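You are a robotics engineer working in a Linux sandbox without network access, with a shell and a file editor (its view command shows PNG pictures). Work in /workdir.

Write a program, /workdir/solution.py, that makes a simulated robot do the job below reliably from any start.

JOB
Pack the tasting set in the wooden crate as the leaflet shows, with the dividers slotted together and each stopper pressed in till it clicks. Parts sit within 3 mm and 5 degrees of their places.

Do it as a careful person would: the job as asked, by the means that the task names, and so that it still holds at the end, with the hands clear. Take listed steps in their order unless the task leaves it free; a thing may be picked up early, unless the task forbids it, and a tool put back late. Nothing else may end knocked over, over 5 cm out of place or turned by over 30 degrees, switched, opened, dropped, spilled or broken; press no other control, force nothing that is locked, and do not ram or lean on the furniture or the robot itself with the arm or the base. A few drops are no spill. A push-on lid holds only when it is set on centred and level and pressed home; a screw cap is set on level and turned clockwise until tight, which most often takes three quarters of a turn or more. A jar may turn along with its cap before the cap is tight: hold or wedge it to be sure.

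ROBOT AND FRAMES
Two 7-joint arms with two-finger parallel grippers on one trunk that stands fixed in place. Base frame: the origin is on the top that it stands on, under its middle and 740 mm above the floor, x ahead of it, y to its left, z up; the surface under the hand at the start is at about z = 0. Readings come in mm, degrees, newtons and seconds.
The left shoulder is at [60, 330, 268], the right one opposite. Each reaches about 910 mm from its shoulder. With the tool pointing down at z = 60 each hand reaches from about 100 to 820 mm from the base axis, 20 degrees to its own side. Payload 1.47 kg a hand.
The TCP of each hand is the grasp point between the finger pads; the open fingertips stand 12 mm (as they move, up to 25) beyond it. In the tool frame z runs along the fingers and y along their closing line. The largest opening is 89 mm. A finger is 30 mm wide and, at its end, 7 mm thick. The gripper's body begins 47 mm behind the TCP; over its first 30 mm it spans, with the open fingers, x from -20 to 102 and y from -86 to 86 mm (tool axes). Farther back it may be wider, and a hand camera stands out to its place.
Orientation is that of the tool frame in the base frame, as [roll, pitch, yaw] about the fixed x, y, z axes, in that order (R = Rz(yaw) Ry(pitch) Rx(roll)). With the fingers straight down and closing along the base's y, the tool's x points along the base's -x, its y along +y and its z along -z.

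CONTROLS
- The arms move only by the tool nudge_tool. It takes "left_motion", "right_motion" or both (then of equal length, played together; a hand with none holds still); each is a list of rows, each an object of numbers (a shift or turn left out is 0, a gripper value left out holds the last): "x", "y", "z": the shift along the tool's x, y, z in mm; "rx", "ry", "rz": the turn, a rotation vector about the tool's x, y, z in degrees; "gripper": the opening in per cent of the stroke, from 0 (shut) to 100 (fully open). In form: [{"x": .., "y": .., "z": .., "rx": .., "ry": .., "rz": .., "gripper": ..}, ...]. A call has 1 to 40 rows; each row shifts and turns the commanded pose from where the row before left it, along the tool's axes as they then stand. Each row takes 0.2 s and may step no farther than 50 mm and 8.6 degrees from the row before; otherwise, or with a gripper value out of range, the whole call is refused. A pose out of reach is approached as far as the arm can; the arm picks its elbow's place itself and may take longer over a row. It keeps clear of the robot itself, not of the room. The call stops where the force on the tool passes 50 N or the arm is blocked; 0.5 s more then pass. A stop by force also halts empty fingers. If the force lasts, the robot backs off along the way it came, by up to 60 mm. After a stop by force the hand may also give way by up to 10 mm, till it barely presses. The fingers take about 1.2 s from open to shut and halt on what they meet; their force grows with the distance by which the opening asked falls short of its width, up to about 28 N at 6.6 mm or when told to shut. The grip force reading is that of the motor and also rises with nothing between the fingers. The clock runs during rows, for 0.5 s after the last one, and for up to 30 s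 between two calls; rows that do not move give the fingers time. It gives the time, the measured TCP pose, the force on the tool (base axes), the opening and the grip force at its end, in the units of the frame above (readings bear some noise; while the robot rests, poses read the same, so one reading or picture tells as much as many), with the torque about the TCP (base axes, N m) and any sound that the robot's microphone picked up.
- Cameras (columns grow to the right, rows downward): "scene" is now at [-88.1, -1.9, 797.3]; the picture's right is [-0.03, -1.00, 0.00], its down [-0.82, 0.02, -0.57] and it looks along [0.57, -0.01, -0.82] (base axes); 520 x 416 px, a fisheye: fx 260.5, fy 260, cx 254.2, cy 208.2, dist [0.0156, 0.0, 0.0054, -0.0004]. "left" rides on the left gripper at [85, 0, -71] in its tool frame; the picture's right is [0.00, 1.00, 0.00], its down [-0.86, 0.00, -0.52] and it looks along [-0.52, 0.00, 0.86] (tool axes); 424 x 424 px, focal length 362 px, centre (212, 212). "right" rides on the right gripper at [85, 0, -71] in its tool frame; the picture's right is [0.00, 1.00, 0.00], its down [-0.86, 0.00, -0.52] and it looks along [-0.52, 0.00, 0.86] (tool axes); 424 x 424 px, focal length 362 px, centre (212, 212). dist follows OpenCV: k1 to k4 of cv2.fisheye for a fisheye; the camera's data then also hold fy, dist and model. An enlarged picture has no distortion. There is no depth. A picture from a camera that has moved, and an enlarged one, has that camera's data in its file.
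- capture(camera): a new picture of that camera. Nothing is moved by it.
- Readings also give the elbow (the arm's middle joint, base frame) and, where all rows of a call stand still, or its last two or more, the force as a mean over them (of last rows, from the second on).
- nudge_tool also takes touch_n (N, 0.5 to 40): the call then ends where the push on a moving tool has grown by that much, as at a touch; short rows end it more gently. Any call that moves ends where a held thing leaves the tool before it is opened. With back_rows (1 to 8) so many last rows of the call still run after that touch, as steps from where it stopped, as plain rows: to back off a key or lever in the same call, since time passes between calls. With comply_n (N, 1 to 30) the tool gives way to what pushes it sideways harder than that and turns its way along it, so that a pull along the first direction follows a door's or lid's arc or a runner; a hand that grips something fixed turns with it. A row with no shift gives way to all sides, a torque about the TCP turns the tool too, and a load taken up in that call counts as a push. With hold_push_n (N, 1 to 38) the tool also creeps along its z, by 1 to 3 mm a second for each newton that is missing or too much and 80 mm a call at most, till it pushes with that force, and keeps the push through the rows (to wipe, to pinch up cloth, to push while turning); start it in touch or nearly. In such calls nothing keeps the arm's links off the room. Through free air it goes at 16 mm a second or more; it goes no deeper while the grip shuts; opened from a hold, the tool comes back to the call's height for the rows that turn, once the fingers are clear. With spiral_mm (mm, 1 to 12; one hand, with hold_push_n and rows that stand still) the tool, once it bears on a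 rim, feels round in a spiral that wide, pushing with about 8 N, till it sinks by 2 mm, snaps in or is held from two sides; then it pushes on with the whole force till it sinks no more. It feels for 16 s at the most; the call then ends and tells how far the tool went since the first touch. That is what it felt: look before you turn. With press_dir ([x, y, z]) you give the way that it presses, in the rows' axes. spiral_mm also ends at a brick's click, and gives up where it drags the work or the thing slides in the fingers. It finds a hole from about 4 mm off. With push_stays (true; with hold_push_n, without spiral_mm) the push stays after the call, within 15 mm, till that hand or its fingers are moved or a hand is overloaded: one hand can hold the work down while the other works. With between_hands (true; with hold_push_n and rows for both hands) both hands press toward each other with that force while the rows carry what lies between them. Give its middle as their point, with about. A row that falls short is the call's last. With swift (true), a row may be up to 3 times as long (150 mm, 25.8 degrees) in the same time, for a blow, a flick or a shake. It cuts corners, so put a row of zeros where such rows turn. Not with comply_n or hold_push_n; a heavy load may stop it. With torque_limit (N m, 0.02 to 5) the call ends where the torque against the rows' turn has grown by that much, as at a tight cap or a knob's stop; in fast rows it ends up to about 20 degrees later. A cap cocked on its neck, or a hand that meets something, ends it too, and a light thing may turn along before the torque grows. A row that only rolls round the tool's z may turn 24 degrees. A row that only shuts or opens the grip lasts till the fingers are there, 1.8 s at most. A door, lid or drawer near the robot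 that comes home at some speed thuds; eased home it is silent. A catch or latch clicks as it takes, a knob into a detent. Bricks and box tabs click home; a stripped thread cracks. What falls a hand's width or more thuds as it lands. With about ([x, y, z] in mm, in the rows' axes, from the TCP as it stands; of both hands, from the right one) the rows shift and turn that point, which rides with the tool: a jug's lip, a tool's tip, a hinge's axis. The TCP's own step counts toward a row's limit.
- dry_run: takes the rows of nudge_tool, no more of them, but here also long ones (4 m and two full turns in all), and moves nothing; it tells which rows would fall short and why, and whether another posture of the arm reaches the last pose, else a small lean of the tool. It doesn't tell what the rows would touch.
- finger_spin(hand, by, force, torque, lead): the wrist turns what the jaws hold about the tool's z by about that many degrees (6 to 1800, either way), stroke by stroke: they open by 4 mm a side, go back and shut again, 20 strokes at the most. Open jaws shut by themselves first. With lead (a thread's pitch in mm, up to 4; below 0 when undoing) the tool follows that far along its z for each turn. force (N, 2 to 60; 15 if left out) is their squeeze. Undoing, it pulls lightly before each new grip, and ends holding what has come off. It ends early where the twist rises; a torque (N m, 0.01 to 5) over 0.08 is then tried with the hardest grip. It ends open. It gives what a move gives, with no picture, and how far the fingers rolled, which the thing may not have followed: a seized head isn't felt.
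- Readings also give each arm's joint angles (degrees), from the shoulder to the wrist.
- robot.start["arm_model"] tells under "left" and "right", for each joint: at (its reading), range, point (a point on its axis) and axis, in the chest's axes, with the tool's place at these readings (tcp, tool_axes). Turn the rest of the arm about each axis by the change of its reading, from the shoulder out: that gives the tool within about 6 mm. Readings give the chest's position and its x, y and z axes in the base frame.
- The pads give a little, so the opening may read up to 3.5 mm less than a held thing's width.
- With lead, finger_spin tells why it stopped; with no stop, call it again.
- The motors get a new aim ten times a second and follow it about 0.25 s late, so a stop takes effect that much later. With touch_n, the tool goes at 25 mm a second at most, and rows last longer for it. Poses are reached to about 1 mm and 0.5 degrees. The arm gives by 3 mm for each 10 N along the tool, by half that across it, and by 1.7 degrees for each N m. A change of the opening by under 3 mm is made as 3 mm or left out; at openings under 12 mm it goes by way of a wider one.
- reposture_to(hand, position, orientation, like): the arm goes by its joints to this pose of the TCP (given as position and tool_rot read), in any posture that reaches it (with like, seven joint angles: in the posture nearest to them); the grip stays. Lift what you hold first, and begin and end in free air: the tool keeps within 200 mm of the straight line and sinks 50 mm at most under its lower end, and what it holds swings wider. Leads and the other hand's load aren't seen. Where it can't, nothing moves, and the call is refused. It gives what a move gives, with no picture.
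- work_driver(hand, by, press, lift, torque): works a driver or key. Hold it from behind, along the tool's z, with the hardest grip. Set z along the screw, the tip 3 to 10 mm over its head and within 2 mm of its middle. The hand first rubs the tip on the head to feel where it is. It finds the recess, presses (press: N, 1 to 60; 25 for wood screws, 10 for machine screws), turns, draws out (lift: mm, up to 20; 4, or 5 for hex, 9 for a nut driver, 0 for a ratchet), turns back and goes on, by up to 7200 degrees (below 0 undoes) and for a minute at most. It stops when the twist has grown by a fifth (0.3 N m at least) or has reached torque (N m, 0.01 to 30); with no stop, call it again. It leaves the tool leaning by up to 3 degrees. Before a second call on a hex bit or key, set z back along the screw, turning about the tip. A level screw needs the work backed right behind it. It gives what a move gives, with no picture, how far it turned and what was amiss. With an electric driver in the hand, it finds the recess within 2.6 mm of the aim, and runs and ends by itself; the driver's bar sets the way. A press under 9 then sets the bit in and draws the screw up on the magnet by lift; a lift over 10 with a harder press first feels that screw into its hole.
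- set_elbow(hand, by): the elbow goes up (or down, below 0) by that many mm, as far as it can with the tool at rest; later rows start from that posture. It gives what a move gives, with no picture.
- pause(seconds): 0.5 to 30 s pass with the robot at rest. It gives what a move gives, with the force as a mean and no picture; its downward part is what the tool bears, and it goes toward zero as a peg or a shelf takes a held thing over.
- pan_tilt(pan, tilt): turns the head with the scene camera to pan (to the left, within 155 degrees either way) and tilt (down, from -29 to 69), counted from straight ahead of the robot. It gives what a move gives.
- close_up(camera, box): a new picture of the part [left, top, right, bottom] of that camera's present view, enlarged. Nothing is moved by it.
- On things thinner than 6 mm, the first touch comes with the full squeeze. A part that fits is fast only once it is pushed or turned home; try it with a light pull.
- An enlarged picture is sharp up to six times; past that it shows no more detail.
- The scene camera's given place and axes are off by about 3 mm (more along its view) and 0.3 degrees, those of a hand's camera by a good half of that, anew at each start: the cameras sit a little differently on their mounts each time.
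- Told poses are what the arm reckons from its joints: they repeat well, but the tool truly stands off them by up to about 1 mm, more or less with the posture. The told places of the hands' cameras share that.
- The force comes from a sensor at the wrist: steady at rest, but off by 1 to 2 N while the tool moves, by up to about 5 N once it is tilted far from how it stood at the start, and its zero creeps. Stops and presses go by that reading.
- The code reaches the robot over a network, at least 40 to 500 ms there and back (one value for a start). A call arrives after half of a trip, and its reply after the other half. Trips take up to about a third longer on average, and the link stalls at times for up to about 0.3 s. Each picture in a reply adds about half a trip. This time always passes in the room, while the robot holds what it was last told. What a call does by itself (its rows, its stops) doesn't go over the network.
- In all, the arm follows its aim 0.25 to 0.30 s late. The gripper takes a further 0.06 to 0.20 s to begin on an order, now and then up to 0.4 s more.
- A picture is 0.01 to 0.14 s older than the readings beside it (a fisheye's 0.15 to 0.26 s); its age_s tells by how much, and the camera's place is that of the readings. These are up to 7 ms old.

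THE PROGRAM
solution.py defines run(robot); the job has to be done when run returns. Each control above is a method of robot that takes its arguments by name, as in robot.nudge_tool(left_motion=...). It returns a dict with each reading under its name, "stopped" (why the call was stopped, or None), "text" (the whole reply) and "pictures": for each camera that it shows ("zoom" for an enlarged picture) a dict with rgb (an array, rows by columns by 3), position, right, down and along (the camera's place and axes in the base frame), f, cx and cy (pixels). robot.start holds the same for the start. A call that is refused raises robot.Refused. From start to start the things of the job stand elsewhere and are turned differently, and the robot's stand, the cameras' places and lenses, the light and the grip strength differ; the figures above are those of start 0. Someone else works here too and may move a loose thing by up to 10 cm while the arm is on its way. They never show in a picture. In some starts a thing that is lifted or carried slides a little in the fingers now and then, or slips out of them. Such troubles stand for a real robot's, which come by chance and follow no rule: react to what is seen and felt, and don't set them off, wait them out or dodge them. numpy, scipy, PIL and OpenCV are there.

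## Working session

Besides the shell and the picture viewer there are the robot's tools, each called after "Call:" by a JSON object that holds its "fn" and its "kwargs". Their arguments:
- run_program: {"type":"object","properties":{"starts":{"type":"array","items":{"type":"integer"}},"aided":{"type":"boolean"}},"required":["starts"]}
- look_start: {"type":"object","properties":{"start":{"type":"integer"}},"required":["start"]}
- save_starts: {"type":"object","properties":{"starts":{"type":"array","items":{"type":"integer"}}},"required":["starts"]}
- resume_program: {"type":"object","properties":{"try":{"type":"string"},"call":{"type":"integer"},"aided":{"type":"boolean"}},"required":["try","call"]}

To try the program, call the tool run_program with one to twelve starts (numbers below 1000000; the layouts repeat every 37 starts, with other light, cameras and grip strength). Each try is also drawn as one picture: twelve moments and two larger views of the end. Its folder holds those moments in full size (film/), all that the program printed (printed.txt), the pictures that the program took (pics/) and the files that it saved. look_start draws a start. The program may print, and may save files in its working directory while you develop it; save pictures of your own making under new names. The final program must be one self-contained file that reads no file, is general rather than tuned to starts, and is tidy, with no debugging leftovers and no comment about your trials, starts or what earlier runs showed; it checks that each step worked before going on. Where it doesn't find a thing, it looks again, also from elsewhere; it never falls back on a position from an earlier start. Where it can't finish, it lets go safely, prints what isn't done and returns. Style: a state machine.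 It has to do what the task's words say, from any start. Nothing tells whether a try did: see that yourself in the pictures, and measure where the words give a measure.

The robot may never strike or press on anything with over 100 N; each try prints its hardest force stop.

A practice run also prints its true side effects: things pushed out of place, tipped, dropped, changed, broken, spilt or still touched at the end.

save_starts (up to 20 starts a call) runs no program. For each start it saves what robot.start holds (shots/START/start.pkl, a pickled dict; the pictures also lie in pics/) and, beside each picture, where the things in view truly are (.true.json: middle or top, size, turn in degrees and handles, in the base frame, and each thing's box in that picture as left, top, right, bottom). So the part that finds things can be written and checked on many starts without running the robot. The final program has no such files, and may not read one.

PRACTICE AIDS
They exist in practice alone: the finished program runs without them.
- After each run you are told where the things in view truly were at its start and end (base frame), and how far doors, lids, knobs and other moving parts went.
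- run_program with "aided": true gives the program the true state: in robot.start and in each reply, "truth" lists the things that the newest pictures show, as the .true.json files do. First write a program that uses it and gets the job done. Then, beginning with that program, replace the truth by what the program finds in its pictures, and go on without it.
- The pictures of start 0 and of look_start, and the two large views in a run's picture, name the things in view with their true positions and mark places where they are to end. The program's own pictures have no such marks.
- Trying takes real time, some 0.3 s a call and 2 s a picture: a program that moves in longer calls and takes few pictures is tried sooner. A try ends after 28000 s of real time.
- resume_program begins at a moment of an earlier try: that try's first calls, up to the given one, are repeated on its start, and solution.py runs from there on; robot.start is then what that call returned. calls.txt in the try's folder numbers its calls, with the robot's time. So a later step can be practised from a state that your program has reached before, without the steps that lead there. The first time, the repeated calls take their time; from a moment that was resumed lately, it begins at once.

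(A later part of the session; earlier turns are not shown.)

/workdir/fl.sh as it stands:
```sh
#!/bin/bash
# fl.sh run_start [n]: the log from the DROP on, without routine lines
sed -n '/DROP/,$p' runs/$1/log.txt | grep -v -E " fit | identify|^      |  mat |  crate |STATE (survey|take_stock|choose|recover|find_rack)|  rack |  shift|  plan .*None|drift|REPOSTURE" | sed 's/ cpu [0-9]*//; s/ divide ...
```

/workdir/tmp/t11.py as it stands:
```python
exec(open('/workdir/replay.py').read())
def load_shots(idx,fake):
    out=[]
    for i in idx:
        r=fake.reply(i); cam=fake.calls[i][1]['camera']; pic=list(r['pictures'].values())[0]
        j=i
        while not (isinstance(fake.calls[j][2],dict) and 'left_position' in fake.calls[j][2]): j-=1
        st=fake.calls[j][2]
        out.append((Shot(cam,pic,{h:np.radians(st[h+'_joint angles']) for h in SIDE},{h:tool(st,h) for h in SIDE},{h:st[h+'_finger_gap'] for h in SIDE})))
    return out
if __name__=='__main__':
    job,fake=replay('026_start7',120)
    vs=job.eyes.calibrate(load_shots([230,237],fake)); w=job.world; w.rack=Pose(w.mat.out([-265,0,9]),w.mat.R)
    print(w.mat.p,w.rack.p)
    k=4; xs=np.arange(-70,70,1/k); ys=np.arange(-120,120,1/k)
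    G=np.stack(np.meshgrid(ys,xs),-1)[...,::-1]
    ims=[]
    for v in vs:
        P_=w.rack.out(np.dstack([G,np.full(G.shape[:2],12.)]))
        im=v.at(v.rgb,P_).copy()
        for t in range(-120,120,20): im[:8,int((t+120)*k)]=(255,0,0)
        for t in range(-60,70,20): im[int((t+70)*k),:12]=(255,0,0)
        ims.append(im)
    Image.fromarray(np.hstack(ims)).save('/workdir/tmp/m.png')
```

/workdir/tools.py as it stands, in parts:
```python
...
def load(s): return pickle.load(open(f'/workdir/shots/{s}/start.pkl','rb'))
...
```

```bash
cd /workdir && cat src/f_dividers.py; cat devtail.py
```

```text
# ---------------------------------------------------------------- dividers

LONG, SHORT, DIVIDER_HEIGHT, DIVIDER_THICKNESS = 231.0, 166.0, 45.0, 3.0
SLOT_WIDTH, SLOT_MOUTH = 4.2, 10.0
RACK_AT = np.array([-265.0, 0, 0])       # about there, in the mat's frame
RAIL_HALF, RAIL_HEIGHT, RAIL_OFFSET, RACK_PITCH = np.array([8.0, 92.0]), 12.0, 40.0, 40.0
RACK_SLOTS = RACK_PITCH * np.arange(-2, 3)
RAIL_EDGES = mirrored(rectangle(RAIL_HALF, RAIL_HEIGHT, 4) + [RAIL_OFFSET, 0, 0, 0, 0, 0], 0)
DIVIDER_FIT = 0.2    # the score of a standing divider that is really there
FALLEN_FIT = 0.3     # and of a fallen one; twice that leaves no doubt


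def top_edges(length, spacing):
    """The long edges of a divider's top. Its frame lies at the middle of its foot, with x along it."""
    edges = mirrored(line((-length / 2, DIVIDER_THICKNESS / 2, DIVIDER_HEIGHT),
                          (length / 2, DIVIDER_THICKNESS / 2, DIVIDER_HEIGHT), Y, spacing), 1)
    from_slot = np.abs(edges[:, :1] - [-PITCH, 0, PITCH]).min(1)
    return edges[from_slot > SLOT_MOUTH / 2] if length == LONG else edges


def divider_score(views, length, p, R, mm):
    """How clearly a standing divider shows: by its bright top, and by its ends against the mat."""
    x, top = length / 2, DIVIDER_HEIGHT
    tips = mirrored(line((x, -1, top), (x, 1, top), X, 0.7), 0)
    ends = mirrored(line((x, 0, 8), (x, 0, top), X, 4), 0)
    return (0.6 * bright_steps(views, top_edges(length, 4 * max(mm, 2)), p, R, min(mm, 2))
            + 0.15 * bright_steps(views, tips, p, R, mm) - 0.25 * grey_steps(views, ends, p, R, mm))


@dataclass(eq=False)
class Divider:
    length: float
    pose: Pose
    fallen: bool = False

    def __str__(self):
        return "long divider" if self.length == LONG else "short divider"

    @property
    def p(self):
        return self.pose.p

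    @property
    def middle(self):
        return self.pose.out(DIVIDER_HEIGHT / 2 * Z)

    def frames(self, _):
        return self.pose.R @ about_z(np.array([0, math.pi]))

    def moved(self, pose):
        return replace(self, pose=pose @ self.pose)

    def skin(self, margin=0.0):
        half = self.length / 2 + margin
        return self.pose.out(box_points((-half, half), (-margin, margin), (-margin, DIVIDER_HEIGHT + margin), 15))

    def distance(self, points):
        return box_distance(self.pose.into(points) - DIVIDER_HEIGHT / 2 * Z,
                            np.array([self.length, DIVIDER_THICKNESS, DIVIDER_HEIGHT]) / 2)


def fit_divider(views, divider, sizes=(2.0, 0.8)):
    pose, value = fit_flat(lambda p, R, mm: divider_score(views, divider.length, p, R, mm),
                           as_row(divider.pose), MAT_TOP, sizes, 100)
    return replace(divider, pose=pose), value


def find_rails(views, mat):
    """The frame of the rack, from its two rails and the tops of the dividers in its slots."""
    tops = np.vstack([top_edges(SHORT, 16) + [0, slot, 0, 0, 0, 0] for slot in RACK_SLOTS])

    def score(p, R, mm):
        return bright_steps(views, RAIL_EDGES, p, R, mm) + 1.5 * bright_steps(views, tops, p, R, min(mm, 2))
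    x, y, _ = mat.out(RACK_AT)
    row = grid_search(lambda rows: score(*flat_poses(rows, MAT_TOP), 3), x + np.arange(-45, 46, 1.5),
                      y + np.arange(-24, 25, 3), mat.yaw + np.radians([-1.5, 0, 1.5]))
    return fit_flat(score, row, MAT_TOP, (3, 1.5, 0.8), 90)[0]


def fit_in_slot(views, rack, slot, length):
    """The divider of this length that fits best in a slot of the rack, and its score."""
    along, across, _ = grid_search(lambda rows: divider_score(views, length, rack.out(rows), np.tile(rack.R, (len(rows), 1, 1)), 3),
                                   np.arange(-60, 61, 3.0), slot + np.arange(-4.5, 5, 1.5), [0.0])
    divider, value = fit_divider(views, Divider(length, rack @ flat_pose(along, across, 0, 0)))
    return divider, value * (abs(rack.into(divider.p)[1] - slot) < 7)


def find_dividers(views, rack, lengths):
    """Those of the dividers of these lengths that stand in the rack. A long one also fits as a short one, so it gets a lead."""
    fits = [{length: fit_in_slot(views, rack, slot, length) for length in set(lengths)} for slot in RACK_SLOTS]
    gains = np.array([[fit[length][1] + 0.06 * (length == LONG) - DIVIDER_FIT for length in lengths] for fit in fits]).clip(0)
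    return [fits[i][lengths[k]][0] for i, k in zip(*linear_sum_assignment(gains, maximize=True)) if gains[i, k] > 0]


def shows_seated(view, divider):
    """Whether the top of a divider shows where it is when seated."""
    p = divider.p + np.arange(-2, 2.1, 0.5)[:, None] * divider.pose.R[:, 1]
    return bright_steps([view], top_edges(divider.length, 6), p, np.tile(divider.pose.R, (len(p), 1, 1)), 1.5).max() > 0.3


@lru_cache(None)
def face_marks(length, spacing):
    """Around a divider's middle: its outline, the sides of its slots, and points all over its face."""
    a, b = length / 2, DIVIDER_HEIGHT / 2
    slots, up = ([-PITCH, 0, PITCH], 1) if length == LONG else ([-PITCH / 2, PITCH / 2], -1)
    return (np.vstack([mirrored(line((5 - a, 0, b), (a - 5, 0, b), Z, spacing), 2),
                       mirrored(line((a, 0, 6 - b), (a, 0, b - 6), X, spacing / 3), 0)]),
            np.vstack([line((x + side * SLOT_WIDTH / 2, 0, 3 * up), (x + side * SLOT_WIDTH / 2, 0, 15 * up), -side * X, 4)
                       for x in slots for side in (-1, 1)]),
            np.array([(x, 0, z * up) for x in np.linspace(10 - a, a - 10, round(length / spacing / 1.5)) for z in (-15, -5, 14)
                      if z < 0 or np.abs(x - np.array(slots)).min() > 9]))


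def fallen_score(views, length, p, R, mm):
    """How clearly a divider shows with its middle at these poses: as a plain wooden face with an outline and slots."""
    outline, slots, face = face_marks(length, 6 * max(mm, 1.5))
    total = 0
    for view in views:
        blur, reach = reach_for(view, p[0], mm)
        for edges, weight in [(outline, 1.0)] + [(slots, 0.6)] * (mm < 3):
            total = total + weight * strength(view.steps(view.colour(blur), *placed(edges, p, R), reach)).mean(1)
        pixels = view.project(face @ R.swapaxes(-1, -2) + p[:, None])
        colour, grey, seen = (view.read(image, pixels) for image in (view.colour(min(blur, 1.6)), view.greyness(blur), view.free))
        plain = (colour * seen[..., None]).sum(1, keepdims=True) / seen.sum(1).clip(1e-6)[:, None, None]
        total = total - ((0.6 * strength(colour - plain) + 0.5 * grey) * seen).mean(1)
    return total / len(views)


def fit_fallen(views, divider, shift, swing, sizes=(2.5, 1.5, 0.8)):
    """Fit a divider in any pose. It may shift by about each row of shift and swing by about each row of swing."""
    def poses(rows):
        return divider.middle + rows[:, :len(shift)] @ shift, turn(rows[:, len(shift):] @ swing) @ divider.pose.R
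    row = np.zeros(len(shift) + len(swing))
    for k, mm in enumerate(sizes):
        row, value = maximise(lambda rows: fallen_score(views, divider.length, *poses(rows), mm) - 0.003 * (rows ** 2).sum(1),
                              row, np.full(len(row), 0.5 ** k), 8, 20 * len(row))
    (p,), (R,) = poses(row[None])
    seen = replace(divider, pose=Pose(p - DIVIDER_HEIGHT / 2 * R[:, 2], R))
    return seen, value / max(np.mean([view.sees(seen.skin()) for view in views]), 0.6)


def search_fallen(views, near, solid_distance):
    """The best pose of a divider that has fallen near there: many are drawn, and the best ones are bred ever finer."""
    rng, count, arm = np.random.default_rng(0), 100000, near.length / 2
    wide = rng.choice([1.0, 2.5], count)
    rows = np.column_stack([near.middle[:2] + wide[:, None] * rng.normal(0, 30, (count, 2)), rng.uniform(3, RIM + 15, count),
                            rng.uniform(-2.4, 2.4, count), wide * rng.normal(0, 0.1, count),
                            near.pose.yaw + wide ** 2 * rng.normal(0, 0.15, count)])
    body = face_marks(near.length, 16)[0]

    def poses(rows):
        return rows[:, :3], Rotation.from_euler("xyz", rows[:, 3:]).as_matrix()

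    def misfit(p, R):
        """How far it is from resting on something: in it, or above it."""
        return np.abs(solid_distance(placed(body, p, R)[0]).min(1) - DIVIDER_THICKNESS / 2)
    for mm, kept in ((8, 3000), (6, 1500), (4, 600), (2.5, 200), (2, 60), (1.5, 1)):
        values = np.concatenate([fallen_score(views, near.length, *poses(part), mm) - 0.015 * (misfit(*poses(part)) - mm / 2).clip(0)
                                 for part in np.array_split(rows, len(rows) // 4000 + 1)])
        best = rows[np.argsort(-values)[:kept]]
        rows = np.repeat(best, 6, 0)
        rows = np.vstack([best, rows + 0.6 * mm * rng.standard_normal(rows.shape) / [1, 1, 1, 18, arm, arm]])
    (p,), (R,) = poses(best)
    return max((fit_fallen(views, Divider(near.length, Pose(p - DIVIDER_HEIGHT / 2 * side[:, 2], side), True),
                           R.T * [[4], [2], [2]], R.T * [[rad(6)], [rad(1)], [rad(1)]]) for side in (R, R * [1, -1, -1])),
               key=lambda fit: fit[1])


DIVIDER_SEATS = ([Divider(LONG, flat_pose(0, y, CRATE_FLOOR, 0)) for y in (PITCH / 2, -PITCH / 2)]
                 + [Divider(SHORT, flat_pose(x, 0, CRATE_FLOOR, math.pi / 2)) for x in (0, PITCH, -PITCH)])


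def grid_edges(seats):
    """The edges of the crate's rim and of the dividers that sit in it."""
    return np.vstack([CRATE_EDGES] + [np.hstack(placed(top_edges(seat.length, 7), seat.pose.p, seat.pose.R)) for seat in seats])
import pickle, time, traceback
np.set_printoptions(precision=1,suppress=True,linewidth=200)
class Rec:
    def __init__(s,robot):
        s.r=robot; s.start=robot.start; s.Refused=robot.Refused; s.calls=[]; s.truth=None; s.clock=0; s.f=open('log.txt','w'); s.wall=0
        s.first=s.strip(robot.start,True)
    def strip(s,r,keep=False):
        r=dict(r)
        if r.get('pictures') and not keep: r['pictures']={k:{a:b for a,b in v.items() if a!='rgb'} for k,v in r['pictures'].items()}
        return r
    def log(s,*a): print('%d/%.0f'%(len(s.calls),s.clock),*a,file=s.f,flush=True)
    def __getattr__(s,name):
        def call(**kw):
            try: r=getattr(s.r,name)(**kw)
            except s.Refused as e:
                s.calls.append((name,kw,str(e))); s.log('REFUSED',name,e); raise
            s.calls.append((name,kw,s.strip(r))); s.clock=r.get('clock',s.clock)
            if r.get('truth'): s.truth=r['truth']
            if name=='dry_run' and 'every row is in reach' not in r['text']: s.log('  DRY',r['text'][:300].replace('\n',' '))
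            if name=='reposture_to': s.log('  REPOSTURE',kw['hand'])
            if 'heard' in r.get('text',''): s.log('  ',[l for l in r['text'].split('\n') if 'heard' in l])
            return r
        return call
LAST=[0]
def instrument(rec,job):
    G=globals()
    def near(x):
        name=str(x).replace('glass','shot glass')
        p=x.p+(22.5*Z if isinstance(x,Divider) else 0)
        c=[t for t in rec.truth or [] if t['name']==name]
        if not c: return ''
        t=min(c,key=lambda t:dist(t['centre'],p)); return 'err %s tilt %s'%(p-t['centre'],t.get('tilt'))
    def d(x): return '%s %s'%(x,x.p)+(' yaw %.1f'%np.degrees(x.pose.yaw) if isinstance(x,Divider) else ' ax %s'%np.round(x.axis,2).tolist())
    def hook(owner,name,after):
        f=owner[name] if isinstance(owner,dict) else getattr(owner,name); f=getattr(f,'orig',f)
        def g(*a,**k):
            r=f(*a,**k); after(r,*a,**k); return r
        g.__name__=name; g.orig=f
        if isinstance(owner,dict): owner[name]=g
        else: setattr(owner,name,g)
    def state(name):
        f=getattr(job,name)
        def g():
            rec.log('STATE',name,'cpu %.0f'%time.process_time())
            if OPT.get('stop')==name: return None
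            if name=='recover' and job.troubles>OPT.get('most',4): return None
            try: return f()
            except Trouble as e: rec.log('TROUBLE',name,e); raise
        g.__name__=name; setattr(job,name,g)
    for n in 'begin survey take_stock find_rack find_fallen hand_over withdraw choose take carry seat_divider seat_solid seat_stopper set_down drag centre tamp_divider press_stopper review recover'.split():
        if hasattr(job,n): state(n)
    import sys
    caller=lambda: sys._getframe(3).f_code.co_name
    hook(G,'fit_crate',lambda r,*a,**k: (r[1]<0.4 or caller()!='sight_crate' or any(dist(t['centre'][:2],r[0].p[:2])>1.3 for t in rec.truth or [] if 'crate' in t['name'])) and rec.log('  crate',caller(),r[0].p[:2],'%.1f q%.2f'%(np.degrees(r[0].yaw),r[1]),[np.array(t['centre'][:2]) for t in rec.truth or [] if 'crate' in t['name']]))
    hook(G,'find_mat',lambda r,*a,**k: rec.log('  mat',r[0].p[:2],'q%.2f'%r[1]))
    DV=[]; hook(G,'fit_divider',lambda r,*a,**k: DV.append(round(r[1],2)))
    hook(job,'find_again',lambda r,x: isinstance(x,Divider) and not x.fallen and rec.log('  div',d(r),'q',DV[-2:],near(r)))
    hook(G,'find_dividers',lambda r,*a,**k: rec.log('  rack',[d(x) for x in r]))
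    hook(G,'fit_solid',lambda r,v,x,*a,**k: not LAST.__setitem__(0,r[1]) and caller() not in ('settle','sight_packed') and caller()!='sight_grasp' and sys._getframe(3).f_code.co_name!='take_stock' and rec.log('  fit',caller(),d(r[0]),'moved',r[0].p-x.p,'%.0fdeg q%.2f'%(np.degrees(math.acos(min(1,r[0].axis@x.axis))),r[1]),near(r[0])))
    hook(job,'identify',lambda r,v,sure,*a: rec.log('  identify',len(v),'views; unseen',[(s.name,c) for s,c in job.world.unseen()],*['\n      %s q%.2f %s'%(d(x),x.fit,near(x)) for x in job.world.loose if x not in sure]))
    def dv(x): return '%s mid %s tilt %.0f along %s %s'%(x,x.middle,np.degrees(np.arccos(x.pose.R[2,2])),x.pose.R[:,0].round(2).tolist(),min(['%05.1f true %s tilt %s'%(dist(t['centre'],x.middle),t['centre'],t.get('tilt')) for t in rec.truth or [] if t['name']==str(x)]+['999']))
    hook(G,'search_fallen',lambda r,*a: rec.log('  fallen',dv(r[0]),'q%.2f'%r[1]))
    hook(G,'fit_fallen',lambda r,v,x,*a: caller()!='max' and sys._getframe(2).f_code.co_name!='<genexpr>' and rec.log('  refit',dv(r[0]),'by',r[0].middle-x.middle,'%.0fdeg q%.2f'%(np.degrees(x.pose.angle_to(r[0].pose)),r[1])))
    def rescue(p,thing,goal): rec.log('  rescue',p and '%s w%.0f c%.0f/%.0f/%.0f tool %s z %s way %s'%(p.hand,p.grasp.width,p.grasp.cost,p.pick.cost,p.put.cost,p.pick.pose.p,p.pick.pose.R[:,2].round(2).tolist(),p.pick.way))
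    hook(job.planner,'rescue_plan',rescue); hook(job.planner,'push_plan',rescue)
    hook(job,'feel_along',lambda r,*a: sys._getframe(2).f_code.co_name=='seize' and rec.log('  felt %.1f'%r))
    if OPT.get('drop'): exec('dropper(rec,job)',G,dict(rec=rec,job=job))
    def plan(p,thing,stages):
        rec.log('  plan',d(thing),p and '%s b%.0f w%.0f c%.0f/%.0f/%.0f lean %.0f/%.0f way %s to %s'%(p.hand,0 if isinstance(thing,Divider) else np.degrees(math.atan2(p.grasp.thing.axis[0],-p.grasp.thing.axis[2])),p.grasp.width,p.grasp.cost,p.pick.cost,p.put.cost,*[np.degrees(np.arccos(-x.pose.R[2,2].clip(-1,1))) for x in (p.pick,p.put)],p.pick.way,d(p.put.target)))
    hook(job.planner,'best_plan',plan)
    hook(job.planner,'drag_plan',lambda p,t: plan(p,t,0))
    hook(job.planner,'route',lambda r,h,g,*a: r is None and rec.log('  NO ROUTE',job.arms.tool(h).p,g.p))
    def trav(r,pose,q=None,*a,**k):
        h=job.hand; q=posture(h,pose.p,pose.R)[0] if q is None else q; e=np.degrees(job.arms.joints(h)-q)
        if not r: rec.log('  NO WAY',pose.p)
        elif dist(forward(h,q)[2][3],job.arms.readings[h+'_elbow'])>70 or abs(e[6])>60: rec.log('  drift',h,e.round(),np.degrees(q).round())
    hook(job,'try_travel',trav)
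    hook(job,'lower',lambda r,*a,**k: rec.log('  lower %.1f'%r,'xy',(job.arms.tool(job.hand).p-a[0].pose.p)[:2],'F',job.arms.readings[job.hand+'_wrist_force']))
    hook(job.arms,'shift',lambda r,h,s: s and caller() in ('seat','press_stopper') and rec.log('  shift',s[0],job.arms.tool(h).p,'F',job.arms.force(h)))
    hook(job,'sink_to',lambda r,*a: caller()=='seat' and rec.log('  sink %.1f'%r))
    def inhand(r,v):
        if job.grasp and not job.grasp.edgewise:
            x=job.grasp.thing.moved(job.arms.tool(job.hand)); ch=dist(job.grasp.thing.p,job.plan.grasp.thing.p)
            c=[t for t in rec.truth or [] if t['name']==str(x).replace('glass','shot glass')]; p=x.p+(22.5*Z if isinstance(x,Divider) else 0)
            e=min([dist(t['centre'],p) for t in c]+[99])
            if ch>2.5 or 2.5<e<25: rec.log('  HELD',d(x),'changed %.1f'%ch,near(x),'gap',job.arms.gap(job.hand))
    hook(job,'sight_grasp',inhand)
    hook(job.arms,'grip',lambda r,h,g: g==0 and rec.log('  gap',job.arms.gap(h)))
    hook(job,'sight_packed',lambda r,v,p: rec.log('  offset',p,(r.p-p.p)[:2],'q%.2f'%LAST[0],near(r.moved(job.world.crate))) if r else rec.log('  UNSEEN',p,len(v),'views q%.2f'%LAST[0]))
def dropper(rec,job):
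    nth,kind=OPT['drop'][min(OPT['drop'],key=lambda x:abs(x-rec.start['left_position'][0]))]; count=[0]; carry=job.carry; choose=job.choose
    def c():
        count[0]+=job.tries['seat',job.place]==0 and job.is_at(job.plan.pick.above)
        if count[0]!=nth: return carry()
        count[0]=99; a=job.arms; h=job.hand; t=a.tool(h); rec.log('DROP',nth,kind)
        if kind[0]=='rack': a.move(h,[t.shifted([kind[1],0,0]),Pose(t.p+[kind[1],0,kind[2]-70],turn(rad(kind[3])*Y)@t.R)],15.)
        else:
            put=job.put_station().above; mid=t.towards(put,kind[1]).shifted([kind[2],0,0]); mid=Pose(mid.p,about_z(rad(kind[5] if len(kind)>5 else 0))@turn(rad(kind[3])*job.grasp.thing.moved(mid).pose.R[:,0])@mid.R)
            a.move(h,[t.at_height(160),mid.at_height(160),mid.at_height(kind[4])])
        a.grip(h,60); a.move(h,[a.tool(h).at_height(170)]); a.grip(h,0); raise Trouble('dropped')
    def ch(): return choose() if len(job.world.seated)<max(nth,OPT.get('upto',0)) or job.world.missing_lengths() or any(d.fallen for d in job.world.dividers) else None
    c.__name__='carry'; ch.__name__='choose'; job.carry=c; job.choose=ch
def run(robot):
    rec=Rec(robot); job=Job(rec); instrument(rec,job)
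    try: job.run()
    except Exception: traceback.print_exc(); rec.log(traceback.format_exc())
    finally:
        if not OPT.get('replay'): pickle.dump((rec.first,rec.calls),open('calls.pkl','wb'))
        print('calls',len(rec.calls),'clock',rec.clock,'cpu %.0f'%time.process_time())
```

```bash
cd /workdir && cat > tmp/cl2.py <<'E'
import pickle,sys,numpy as np
np.set_printoptions(precision=1,suppress=True,linewidth=200)
first,calls=pickle.load(open('/workdir/runs/%s/calls.pkl'%sys.argv[1],'rb'))
for i in range(int(sys.argv[2]),int(sys.argv[3])):
    n,kw,r=calls[i]
    if isinstance(r,str): print(i,n,r); continue
    h='left' if 'left_motion' in kw else 'right' if 'right_motion' in kw else sys.argv[4] if len(sys.argv)>4 else 'left'
    if n=='nudge_tool' or n=='pause':
        rows=kw.get(h+'_motion',[])
        print(i,n,h,len(rows),'sum',np.array([sum(x.get(k,0) for x in rows) for k in ('x','y','z')]),[x['gripper'] for x in rows if 'gripper' in x],kw.get('touch_n'),'->',np.array(r[h+'_position']),np.array(r[h+'_tool_rot']),'F',np.array(r[h+'_wrist_force']),'gap',r[h+'_finger_gap'],r[h+'_finger_force'],(r['stopped'] or '')[:60])
    else: print(i,n,{k:v for k,v in kw.items() if 'motion' not in k})
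E
python3 tmp/cl2.py 029_start18 330 337; python3 tmp/cl2.py 029_start18 443 453; python3 tmp/cl2.py 029_start18 560 574; grep -n "def tip_reach" -A6 src/c_robot.py; grep -n "def finger_balls" -B2 -A25 src/c_robot.py
```

```text
330 nudge_tool left 8 sum [ 0.6 -2.9 69.9] [] 2.5 -> [326.9 117.4  88.9] [ 177.6    0.5 -178.1] F [ 0.6  0.3 -0.1] gap 54.4 0.1 
331 nudge_tool left 2 sum [-1. -0.  0.] [] 2.5 -> [328.3 117.3  89. ] [ 177.6    0.5 -178.1] F [ 0.3  0.3 -0.1] gap 54.4 0.1 
332 nudge_tool left 5 sum [ 0.1 -0.3  7. ] [] 2.0 -> [328.1 117.3  82.3] [ 177.6    0.5 -178.1] F [ 0.2 -0.3  0.4] gap 54.4 0.1 stopped in row 5 (left hand): the force on the tool changed 
333 pause left 0 sum [0 0 0] [] None -> [328.1 117.3  82.3] [ 177.6    0.5 -178.1] F [ 0.1 -0.2  0.3] gap 54.4 0.1 
334 nudge_tool left 3 sum [0 0 0] [0.0] None -> [330.6 113.8  87.1] [ 178.1    0.9 -178.3] F [-0.2 -4.8  8.4] gap 0.0 21.9 
335 nudge_tool left 3 sum [0 0 0] [np.float64(61.93693693693694)] None -> [330.9 114.6  87.6] [ 178.1    1.  -178.3] F [-0.2  0.2  0. ] gap 54.4 0.1 
336 pause left 0 sum [0 0 0] [] None -> [330.8 114.6  87.6] [ 178.1    0.9 -178.3] F [-0.3  0.3  0. ] gap 54.4 0.1 
443 nudge_tool left 2 sum [0. 0. 0.] [] None -> [430.  127.4 158.9] [-179.1    0.6 -171.8] F [-0.2 -0.2 -0.2] gap 54.4 0.1 
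444 nudge_tool left 8 sum [ 0.7  1.1 70. ] [] 2.5 -> [429.8 128.4  88.9] [-179.1    0.6 -171.8] F [-0.1  0.5 -0.2] gap 54.4 0.2 
445 nudge_tool left 2 sum [-0.8 -1.1  0. ] [] 2.5 -> [430.8 126.9  89. ] [-179.1    0.6 -171.9] F [ 0.2  0.1 -0.2] gap 54.4 0.1 
446 nudge_tool left 2 sum [-0.1  1.  -0. ] [] 2.5 -> [431.3 128.2  88.8] [-179.     0.7 -171.8] F [ 0.1  0.1 -0.2] gap 54.4 0.0 
447 nudge_tool left 5 sum [0.1 0.1 7. ] [] 2.0 -> [431.3 128.1  84. ] [-179.1    0.6 -171.8] F [0.1 0.1 0.4] gap 54.4 0.2 stopped in row 5 (left hand): the force on the tool changed 
448 pause left 0 sum [0 0 0] [] None -> [431.3 128.1  84. ] [-179.1    0.6 -171.8] F [0.  0.2 0.2] gap 54.4 0.2 
449 nudge_tool left 2 sum [-0.  0. -2.] [] None -> [431.1 127.8  86.4] [-179.1    0.7 -171.8] F [ 0.1 -0.1 -0.2] gap 54.4 0.0 
450 nudge_tool left 3 sum [0 0 0] [0.0] None -> [432.2 127.9  88.4] [-179.1    0.8 -171.8] F [0.1 1.7 5.8] gap 0.0 22.3 
451 nudge_tool left 3 sum [0 0 0] [np.float64(61.93693693693694)] None -> [431.9 127.4  88.3] [-179.1    0.6 -171.9] F [ 0.1  0.2 -0.4] gap 55.6 0.1 
452 pause left 0 sum [0 0 0] [] None -> [431.9 127.4  88.3] [-179.1    0.6 -171.9] F [ 0.   0.1 -0.2] gap 55.6 0.1 
560 close_up {'camera': 'scene', 'box': [162.75729412939918, 136.16784636568192, 264.0690385462435, 237.47959078252623]}
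561 nudge_tool left 8 sum [ 0.5  0.  70. ] [] 2.5 -> [301.8 109.4  87.8] [-180.     0.4  179. ] F [-0.1 -0.2  0.3] gap 55.6 0.0 
562 nudge_tool left 5 sum [0. 0. 7.] [] 2.0 -> [302.  109.3  81.2] [-180.     0.4  179. ] F [-0.1  0.2  0.1] gap 55.6 0.0 
563 nudge_tool left 3 sum [0 0 0] [0.0] None -> [302.1 109.2  81.4] [-180.     0.4  179. ] F [-0.3  0.1  0.4] gap 44.8 27.1 
564 nudge_tool left 6 sum [  0.5   1.  -77. ] [] None -> [301.3 110.5 158.3] [-179.9    0.4  179. ] F [-0.1  0.3 -0.2] gap 44.8 27.2 
565 pause left 0 sum [0 0 0] [] None -> [301.1 110.6 157.9] [-180.     0.4  179. ] F [-0.2  0.2 -0.1] gap 44.8 26.9 
566 capture {'camera': 'left'}
567 dry_run {}
568 nudge_tool left 34 sum [ 104.  -123.  -104.9] [] None -> [389.7 -60.1 272.5] [135.    0.  -59.8] F [-0.6  0.2  0. ] gap 44.8 26.8 
569 pause left 0 sum [0 0 0] [] None -> [389.7 -60.  272.6] [135.    0.  -59.8] F [-0.4  0.2 -0.1] gap 44.8 27.1 
570 dry_run {}
571 nudge_tool right 36 sum [ 905.8  -89.1 -201.2] [24.774774774774777] None -> [338.2 -84.4 350.2] [136.4   1.6 109.6] F [-0.2 -0.6  0.5] gap 22.0 0.6 stopped in row 32 (left hand): the force on the tool passed 
572 pause left 0 sum [0 0 0] [] None -> [374.2 -53.4 267. ] [136.2  -4.6 -63. ] F [-0.4  0.4 -0.3] gap 44.8 26.8 
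573 dry_run {}
78:def tip_reach(gap):
79-    """How far the fingertips stand beyond the TCP."""
80-    return math.sqrt(55 ** 2 - (35.5 - (STROKE - gap) / 2) ** 2) - 30.3
81-
82-
83-def box_points(xs, ys, zs, spacing):
84-    """Points on the faces of a box."""
104-
105-
106:def finger_balls(gap):
107-    finger = np.vstack(finger_parts(gap))
108-    return np.vstack([finger, finger * [1, -1, 1, 1]])
109-
110-
111-def hand_balls(gap):
112-    body = [(x * w, y, z, 10) for z, w in ((-57, 13), (-80, 17), (-105, 21), (-135, 24))
113-            for x in (-1, 1) for y in (-41, -20, 0, 20, 41)]
114-    back = [(-41, y, z, 11) for y in (-9, 9) for z in (-93, -112)]
115-    camera = [(96, 0, -84, 20), (75, 0, -101, 8), (55, 0, -114, 8)]
116-    wrist = [(0, 0, z, 44) for z in (-170, -205, -245)] + [(0, y, -172, 13) for y in (-48, 48)]
117-    return np.vstack([finger_balls(gap), body, back, camera, wrist])
118-
119-
120-def arm_balls(hand, q):
121-    """Balls along the forearm and wrist for postures (..., 7)."""
122-    places = forward(hand, q)[2]
123-    elbow, wrist, flange = places[..., 3, :], places[..., 4, :], places[..., 6, :]
124-    centres = np.stack([elbow + t * (wrist - elbow) for t in (0, 0.3, 0.55, 0.8, 1)] + [(wrist + flange) / 2], -2)
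125-    return centres, np.array([85, 80, 75, 70, 65, 50.0])
126-
127-
128-def hide_robot(view, joints, tools, gaps, own=None):
129-    """Mark what the arms, the fingers and the head's mast hide in a view."""
130-    around = unit(box_points((-1, 1), (-1, 1), (-1, 1), 1))
131-
```

```bash
cd /workdir && python3 pic.py 029_start18 1 3 328 329 441 560; cat pic.py
```

```text
"pic.py run scale cols calls...  -> tmp/m.png"
import sys; sys.path.insert(0,'/workdir')
exec(open('/workdir/replay.py').read())
f=Fake(sys.argv[1]); ims=[]
for a in sys.argv[4:]:
    for i in (range(*map(int,a.split('-'))) if '-' in a else [int(a)]):
        r=f.calls[i][2]
        if isinstance(r,dict) and r.get('pictures'):
            for p in f.reply(i)['pictures'].values(): ims.append(cv2.putText(p['rgb'].copy(),str(i),(5,18),0,.6,(255,0,0),2))
montage(ims,int(sys.argv[3]),'/workdir/tmp/m.png',float(sys.argv[2]))
```

```bash
cd /workdir && cat > tmp/slips.py <<'E'
import pickle,glob,numpy as np,os
np.set_printoptions(precision=0,suppress=True,linewidth=200)
for f in sorted(glob.glob('/workdir/runs/0*/calls.pkl')):
    if f.split('/')[-2][:3] in ('028','029'): continue
    try: first,calls=pickle.load(open(f,'rb'))
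    except Exception as e: continue
    grip=None; n=0
    for i,(nm,kw,r) in enumerate(calls):
        if nm!='nudge_tool' or isinstance(r,str): continue
        h='left' if 'left_motion' in kw else 'right'
        if kw[h+'_motion'][0].get('gripper')==0 and r[h+'_finger_gap']>1: grip=(i,np.array(r[h+'_position']),r[h+'_finger_gap']); n+=1
        if r['stopped'] and 'left the tool' in r['stopped'] and grip:
            print(f.split('/')[-2],'grasp#',n,'gap',grip[2],'calls after',i-grip[0],'moved',np.array(r[h+'_position'])-grip[1],r['stopped'][:18],len(kw[h+'_motion']))
E
python3 tmp/slips.py
```

```text
021_start0 grasp# 7 gap 21.9 calls after 1 moved [ 1. -0. 70.] stopped in row 5 ( 5
021_start1 grasp# 8 gap 21.2 calls after 1 moved [-1.  0. 69.] stopped in row 5 ( 5
022_start0 grasp# 12 gap 22.8 calls after 1 moved [-0.  0. 70.] stopped in row 5 ( 5
022_start1 grasp# 4 gap 2.9 calls after 6 moved [  9. -19. 108.] stopped in row 6 ( 20
023_start2 grasp# 22 gap 43.2 calls after 1 moved [-0.  0. 68.] stopped in row 5 ( 5
024_start1 grasp# 1 gap 2.9 calls after 1 moved [ 1. -1. 70.] stopped in row 5 ( 5
024_start1 grasp# 3 gap 2.9 calls after 1 moved [-0. -1. 70.] stopped in row 5 ( 5
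025_start14 grasp# 8 gap 43.6 calls after 1 moved [18.  3. 68.] stopped in row 5 ( 5
025_start14 grasp# 10 gap 22.9 calls after 1 moved [-2.  0. 68.] stopped in row 5 ( 5
025_start14 grasp# 19 gap 43.6 calls after 1 moved [ 0.  1. 70.] stopped in row 5 ( 5
026_start10 grasp# 4 gap 2.9 calls after 1 moved [ 0.  0. 69.] stopped in row 5 ( 5
026_start11 grasp# 17 gap 41.9 calls after 1 moved [ 0.  0. 68.] stopped in row 5 ( 5
026_start11 grasp# 25 gap 43.7 calls after 1 moved [-0.  0. 70.] stopped in row 5 ( 5
026_start7 grasp# 2 gap 2.9 calls after 1 moved [-0.  0. 69.] stopped in row 5 ( 5
027_start21 grasp# 21 gap 43.5 calls after 5 moved [ -4. 165. 105.] stopped in row 13  25
027_start26 grasp# 14 gap 42.8 calls after 1 moved [ 0.  0. 71.] stopped in row 5 ( 5
027_start26 grasp# 16 gap 43.2 calls after 5 moved [ 52. 103.  73.] stopped in row 6 ( 14
027_start3 grasp# 20 gap 42.9 calls after 1 moved [-0.  0. 71.] stopped in row 5 ( 5
```

```bash
cd /workdir && ./fl.sh 029_start19 30 190; ./fl.sh 029_start20 30 190; python3 tmp/cl2.py 029_start1 214 225;
```

```text
250/498 DROP 4 ('mid', 0.6, 0, 10, 140)
254/508 gap 0.0
321/645 STATE find_fallen
340/687 fallen short mid [339.5 147.8 63.3] tilt 90 along [-0.8, -0.6, -0.0] 001.0 true [340.0, 147.0, 63.0] tilt 90 q1.15
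340/687 rescue left w45 c3/3/5 tool [297.9 116.6 88.3] z [-0.0, 0.0, -1.0] way [0. 0. 1.]
340/687 STATE take
346/700 refit short mid [339.4 148. 63.3] tilt 90 along [-0.8, -0.59, -0.0] 001.2 true [340.0, 147.0, 63.0] tilt 90 by [-0.1 0.2 0. ] 0deg q0.91
350/710 felt 5.4
352/714 gap 44.9
355/717 STATE hand_over
370/745 refit short mid [340.7 0.9 260.4] tilt 40 along [-0.17, 0.98, -0.0] 001.2 true [340.0, 0.0, 260.0] tilt 45 by [ 0.8 0.4 -0.2] 5deg q0.28
370/745 TROUBLE hand_over the short isn't seen in the hand
371/748 STATE withdraw
382/776 STATE set_down
385/784 lower -3.9 xy [ 0.5 -0.5] F [-0.6, 0.2, 0.2]
451/921 STATE find_fallen
469/956 fallen short mid [312.2 1.9 17. ] tilt 86 along [-0.0, 1.0, -0.0] 101.8 true [364.0, 87.0, 38.0] tilt 0 q0.36
486/991 fallen short mid [339.3 147.5 63.5] tilt 90 along [-0.8, -0.6, 0.0] 000.8 true [339.0, 147.0, 63.0] tilt 90 q1.06
486/991 rescue left w45 c3/3/5 tool [380.9 178.8 88.3] z [0.0, -0.01, -1.0] way [0. 0. 1.]
486/991 STATE take
493/1004 refit short mid [339.1 147.3 63.5] tilt 90 along [-0.81, -0.59, 0.0] 000.6 true [339.0, 147.0, 63.0] tilt 90 by [-0.2 -0.2 0. ] 0deg q1.07
497/1014 felt 6.2
498/1016 gap 44.9
502/1020 STATE hand_over
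516/1044 refit short mid [341.4 1.4 259.1] tilt 40 along [0.16, 0.99, -0.0] 000.6 true [341.0, 1.0, 259.0] tilt 45 by [ 1.1 1.3 -0.8] 5deg q0.21
516/1044 TROUBLE hand_over the short isn't seen in the hand
517/1047 STATE withdraw
527/1071 STATE set_down
531/1079 lower -3.9 xy [0.7 0. ] F [-0.6, -0.4, 0.4]
600/1217 STATE find_fallen
222/445 DROP 3 ('rack', -38, 6, -25)
226/455 gap 0.0
327/672 STATE find_fallen
343/700 fallen short mid [239.3 389.7 11.5] tilt 90 along [-0.0, -1.0, -0.01] 000.9 true [240.0, 390.0, 11.0] tilt 90 q0.99
343/700 rescue None
343/700 rescue None
343/700 rescue None
343/700 plan short [324.9 389.9 9. ] yaw -89.8 left b0 w3 c0/6/4 lean 0/0 way [0. 0. 1.] to short [360.7 185.4 63. ] yaw 0.6
343/700 STATE take
349/713 div short [324.9 389.9 9. ] yaw -89.8 q [0.41, 0.59] err [-0.1 -0.1 -0.5] tilt 0
352/722 gap 2.8
355/725 STATE carry
361/732 STATE seat_divider
365/747 lower -0.2 xy [0.4 0.7] F [-0.5, -0.1, 0.3]
368/752 STATE tamp_divider
372/758 gap 0.0
375/765 lower 0.3 xy [0.2 0.6] F [-0.7, -0.8, 0.6]
396/807 STATE find_fallen
410/832 fallen short mid [239.3 390. 11.5] tilt 90 along [-0.01, -1.0, 0.0] 000.9 true [240.0, 390.0, 11.0] tilt 90 q0.99
410/832 rescue None
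410/832 rescue None
410/832 plan short [364.6 390.2 9. ] yaw -89.7 left b0 w3 c0/4/4 lean 0/0 way [0. 0. 1.] to short [361.8 128.7 63. ] yaw 0.6
410/832 STATE take
416/844 div short [365. 390.2 9. ] yaw -89.8 q [0.39, 0.51] err [-0. 0.2 -0.5] tilt 0
418/851 gap 2.8
421/855 STATE carry
428/862 STATE seat_divider
432/877 lower 0.4 xy [0.5 0.8] F [-0.6, -0.6, 0.6]
435/883 STATE tamp_divider
439/888 gap 0.0
214 nudge_tool left 2 sum [ 1. -1.  0.] [] 2.5 -> [492.1 363.9  36.5] [-178.8    0.2  -90.2] F [ 0.2 -0.2  0. ] gap 54.9 0.1 
215 nudge_tool left 5 sum [0.  0.1 7. ] [] 2.0 -> [492.5 363.9  31.9] [-178.8    0.1  -90.2] F [0.1 0.2 0.8] gap 54.9 0.0 stopped in row 5 (left hand): the force on the tool changed 
216 pause left 0 sum [0 0 0] [] None -> [492.4 363.9  31.9] [-178.8    0.1  -90.2] F [0.3 0.2 0.7] gap 54.9 0.0 
217 nudge_tool left 2 sum [-0.  0. -2.] [] None -> [492.5 363.9  34. ] [-178.8    0.1  -90.2] F [ 0.5 -0.1  0.4] gap 54.9 0.0 
218 nudge_tool left 3 sum [0 0 0] [0.0] None -> [492.7 363.9  34.2] [-178.8    0.1  -90.2] F [ 0.6 -0.1  0.5] gap 44.9 27.1 
219 nudge_tool left 6 sum [ -0.1  -0.5 -72. ] [] None -> [490.9 363.2 106.4] [-178.8    0.1  -90.2] F [-0.1 -0.1  0.1] gap 44.9 27.4 
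220 pause left 0 sum [0 0 0] [] None -> [490.8 363.3 106. ] [-178.8    0.1  -90.2] F [-0.1  0.   0. ] gap 44.9 27.4 
221 capture {'camera': 'left'}
222 dry_run {}
223 nudge_tool left 26 sum [ 287.9   53.2 -258.8] [] None -> [437.2 178.5 204.8] [-154.7   12.3  -93.8] F [0.3 0.3 0.5] gap 2.0 1.2 stopped in row 17 (left hand): the held thing left the tool;
224 pause left 0 sum [0 0 0] [] None -> [437.3 178.6 204.7] [-154.7   12.3  -93.8] F [0.1 0.2 0.4] gap 0.0 21.6 
```

```bash
cd /workdir && ./fl.sh 029_start20 60 230 | tail -30; cat tmp/t14.py; grep -h "refit" runs/028_*/log.txt | grep -E "mid \[3[34]" | cut -c1-200
```

```text
442/896 lower 0.1 xy [-0.8 -0.6] F [-0.8, -0.4, 0.3]
465/941 STATE find_fallen
481/969 fallen short mid [239. 389.7 11.4] tilt 91 along [-0.0, -1.0, -0.0] 001.1 true [240.0, 390.0, 11.0] tilt 90 q0.98
481/969 rescue None
481/969 rescue right w0 c0/14/30 tool [238.6 295.7 35. ] z [-0.0, 0.0, -1.0] way [0. 0. 1.]
481/969 STATE take
493/1009 refit short mid [237.8 389.1 11.4] tilt 91 along [0.0, -1.0, -0.0] 002.4 true [240.0, 390.0, 11.0] tilt 90 by [-1.2 -0.6 0. ] 0deg q0.83
497/1018 gap 0.0
497/1018 STATE drag
498/1020 TROUBLE drag stopped in row 2 (left hand): the arm was blocked (arm near the other arm); the commanded pose is now the measured one
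501/1025 NO ROUTE [237.3 294.8 105. ] [237.9 295.1 105. ]
501/1025 NO ROUTE [237.3 294.8 105. ] [237.9 295.1 105. ]
502/1025 DRY right hand would fall short: row 1 (row 1: the arm would meet the other arm; short by 173.0 mm and 0.0 degrees; no clear posture reaches the last pose from here; it does with the tool turned by [11.0, 11.0, 0.0] degre
502/1025 NO ROUTE [237.3 294.8 105. ] [237.9 295.1 105. ]
502/1025 NO ROUTE [237.3 294.8 105. ] [237.9 295.1 105. ]
502/1025 NO WAY [237.9 295.1 105. ]
502/1025 TROUBLE recover no way leads there
503/1028 NO ROUTE [237.3 294.8 105. ] [237.9 295.1 105. ]
503/1028 NO ROUTE [237.3 294.8 105. ] [237.9 295.1 105. ]
504/1028 DRY right hand would fall short: row 1 (row 1: the arm would meet the other arm; short by 173.0 mm and 0.0 degrees; no clear posture reaches the last pose from here; it does with the tool turned by [11.0, 11.0, 0.0] degre
504/1028 NO ROUTE [237.3 294.8 105. ] [237.9 295.1 105. ]
504/1028 NO ROUTE [237.3 294.8 105. ] [237.9 295.1 105. ]
504/1028 NO WAY [237.9 295.1 105. ]
504/1028 TROUBLE recover no way leads there
505/1031 NO ROUTE [237.3 294.8 105. ] [237.9 295.1 105. ]
505/1031 NO ROUTE [237.3 294.8 105. ] [237.9 295.1 105. ]
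506/1031 DRY right hand would fall short: row 1 (row 1: the arm would meet the other arm; short by 173.0 mm and 0.0 degrees; no clear posture reaches the last pose from here; it does with the tool turned by [11.0, 11.0, 0.0] degre
506/1031 NO ROUTE [237.3 294.8 105. ] [237.9 295.1 105. ]
506/1031 NO ROUTE [237.3 294.8 105. ] [237.9 295.1 105. ]
506/1031 NO WAY [237.9 295.1 105. ]
__name__='x'
exec(open('/workdir/tmp/t11.py').read())
job,fake=replay('026_start7',100); w=job.world; P=job.planner
w.rack=flat_pose(365,390,9,-math.pi/2)
def fallen(L,mid,tilt,yaw=-90,pitch=0):
    R=about_z(rad(yaw))@turn(rad(pitch)*Y)@turn(rad(tilt)*X); return Divider(L,Pose(np.array(mid,float)-22.5*R[:,2],R),True)
def stand(L,x): return Divider(L,flat_pose(x,390+8*(L==LONG),9,-math.pi/2))
c=w.crate.p; print(c,w.crate.yaw)
S=[stand(SHORT,x) for x in (285,325,365)]
cases={'out':(fallen(LONG,(468,398,19),-114),S+[stand(LONG,405)]),
 'LonL':(fallen(LONG,(426,398,34),58),S+[stand(LONG,405)]),
 'LonS':(fallen(LONG,(386,398,34),58),S),
 'SonS':(fallen(SHORT,(304,390,34),-58),S[1:]),
 'flat':(fallen(LONG,(490,330,10.5),90),S),
 'flatS':(fallen(SHORT,(235,300,10.5),90,-85),S[1:]),
 'rim':(fallen(LONG,(c[0]+10,c[1],62.5),90,-80),S),
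 'in':(fallen(SHORT,(c[0]+10,c[1],16.5),90,-80),S[1:]),
 'inL':(fallen(LONG,(c[0]+10,c[1]+10,40),90,-90,-11),S),
 'onrack':(fallen(LONG,(330,380,55.5),90,-60),S)}
for k,(d,o) in cases.items():
    w.dividers=o+[d]; seat=[s for s in DIVIDER_SEATS if s.length==d.length][0]; goal=job.goal(seat,d)[0]; t=time.time()
    p=P.best_plan(d,[(0,[goal])]); kind='direct'
    if not p: p=P.rescue_plan(d,goal); kind='rescue'
    if not p: p=P.push_plan(d,goal); kind='push'
    print(k,'%.1f'%w.support_distance(d.skin()).min(),p and (kind,p.hand,round(p.grasp.width),round(p.cost),p.pick.pose.p-d.middle,p.pick.pose.R[:,2].round(2).tolist(),p.pick.way),'%.1fs'%(time.time()-t))
    if p and p.handed:
        g,t=P.meeting(p.hand,p.grasp); print('    meet',g.pose.p,g.pose.R[:,2],'%.0f'%g.cost,t.pose.p,t.pose.R[:,2],'%.0f room %.0f'%(t.cost,balls_apart(limb_balls(p.hand,g.q,p.grasp.opening),limb_balls(OTHER[p.hand],t.q,22))))
282/561   refit long divider mid [337.9  -1.4 261.3] tilt 54 along [-0.16, 0.99, -0.02] 001.7 true [337.0, 0.0, 261.0] tilt 50 by [-2.9 -1.7  1.3] 9deg q0.40
639/1142   refit long divider mid [344.   19.5  72.3] tilt 100 along [0.01, -1.0, -0.09] 014.0 true [336.0, 22.0, 61.0] tilt 12 by [0.7 0.2 0. ] 0deg q0.46
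251/451   refit long divider mid [339.5  -0.7 260.2] tilt 29 along [0.8, 0.6, -0.05] 001.7 true [338.0, -1.0, 261.0] tilt 29 by [-1.1  0.1  0.1] 11deg q0.58
371/723   refit long divider mid [341.1  -0.1 261.8] tilt 53 along [0.18, -0.98, 0.0] 002.0 true [342.0, 0.0, 260.0] tilt 49 by [ 0.8 -0.3  2.1] 8deg q0.39
298/542   refit long divider mid [339.3   0.6 260. ] tilt 37 along [0.17, -0.98, -0.02] 001.2 true [339.0, 0.0, 259.0] tilt 44 by [-0.7  0.4 -0.4] 8deg q0.36
```

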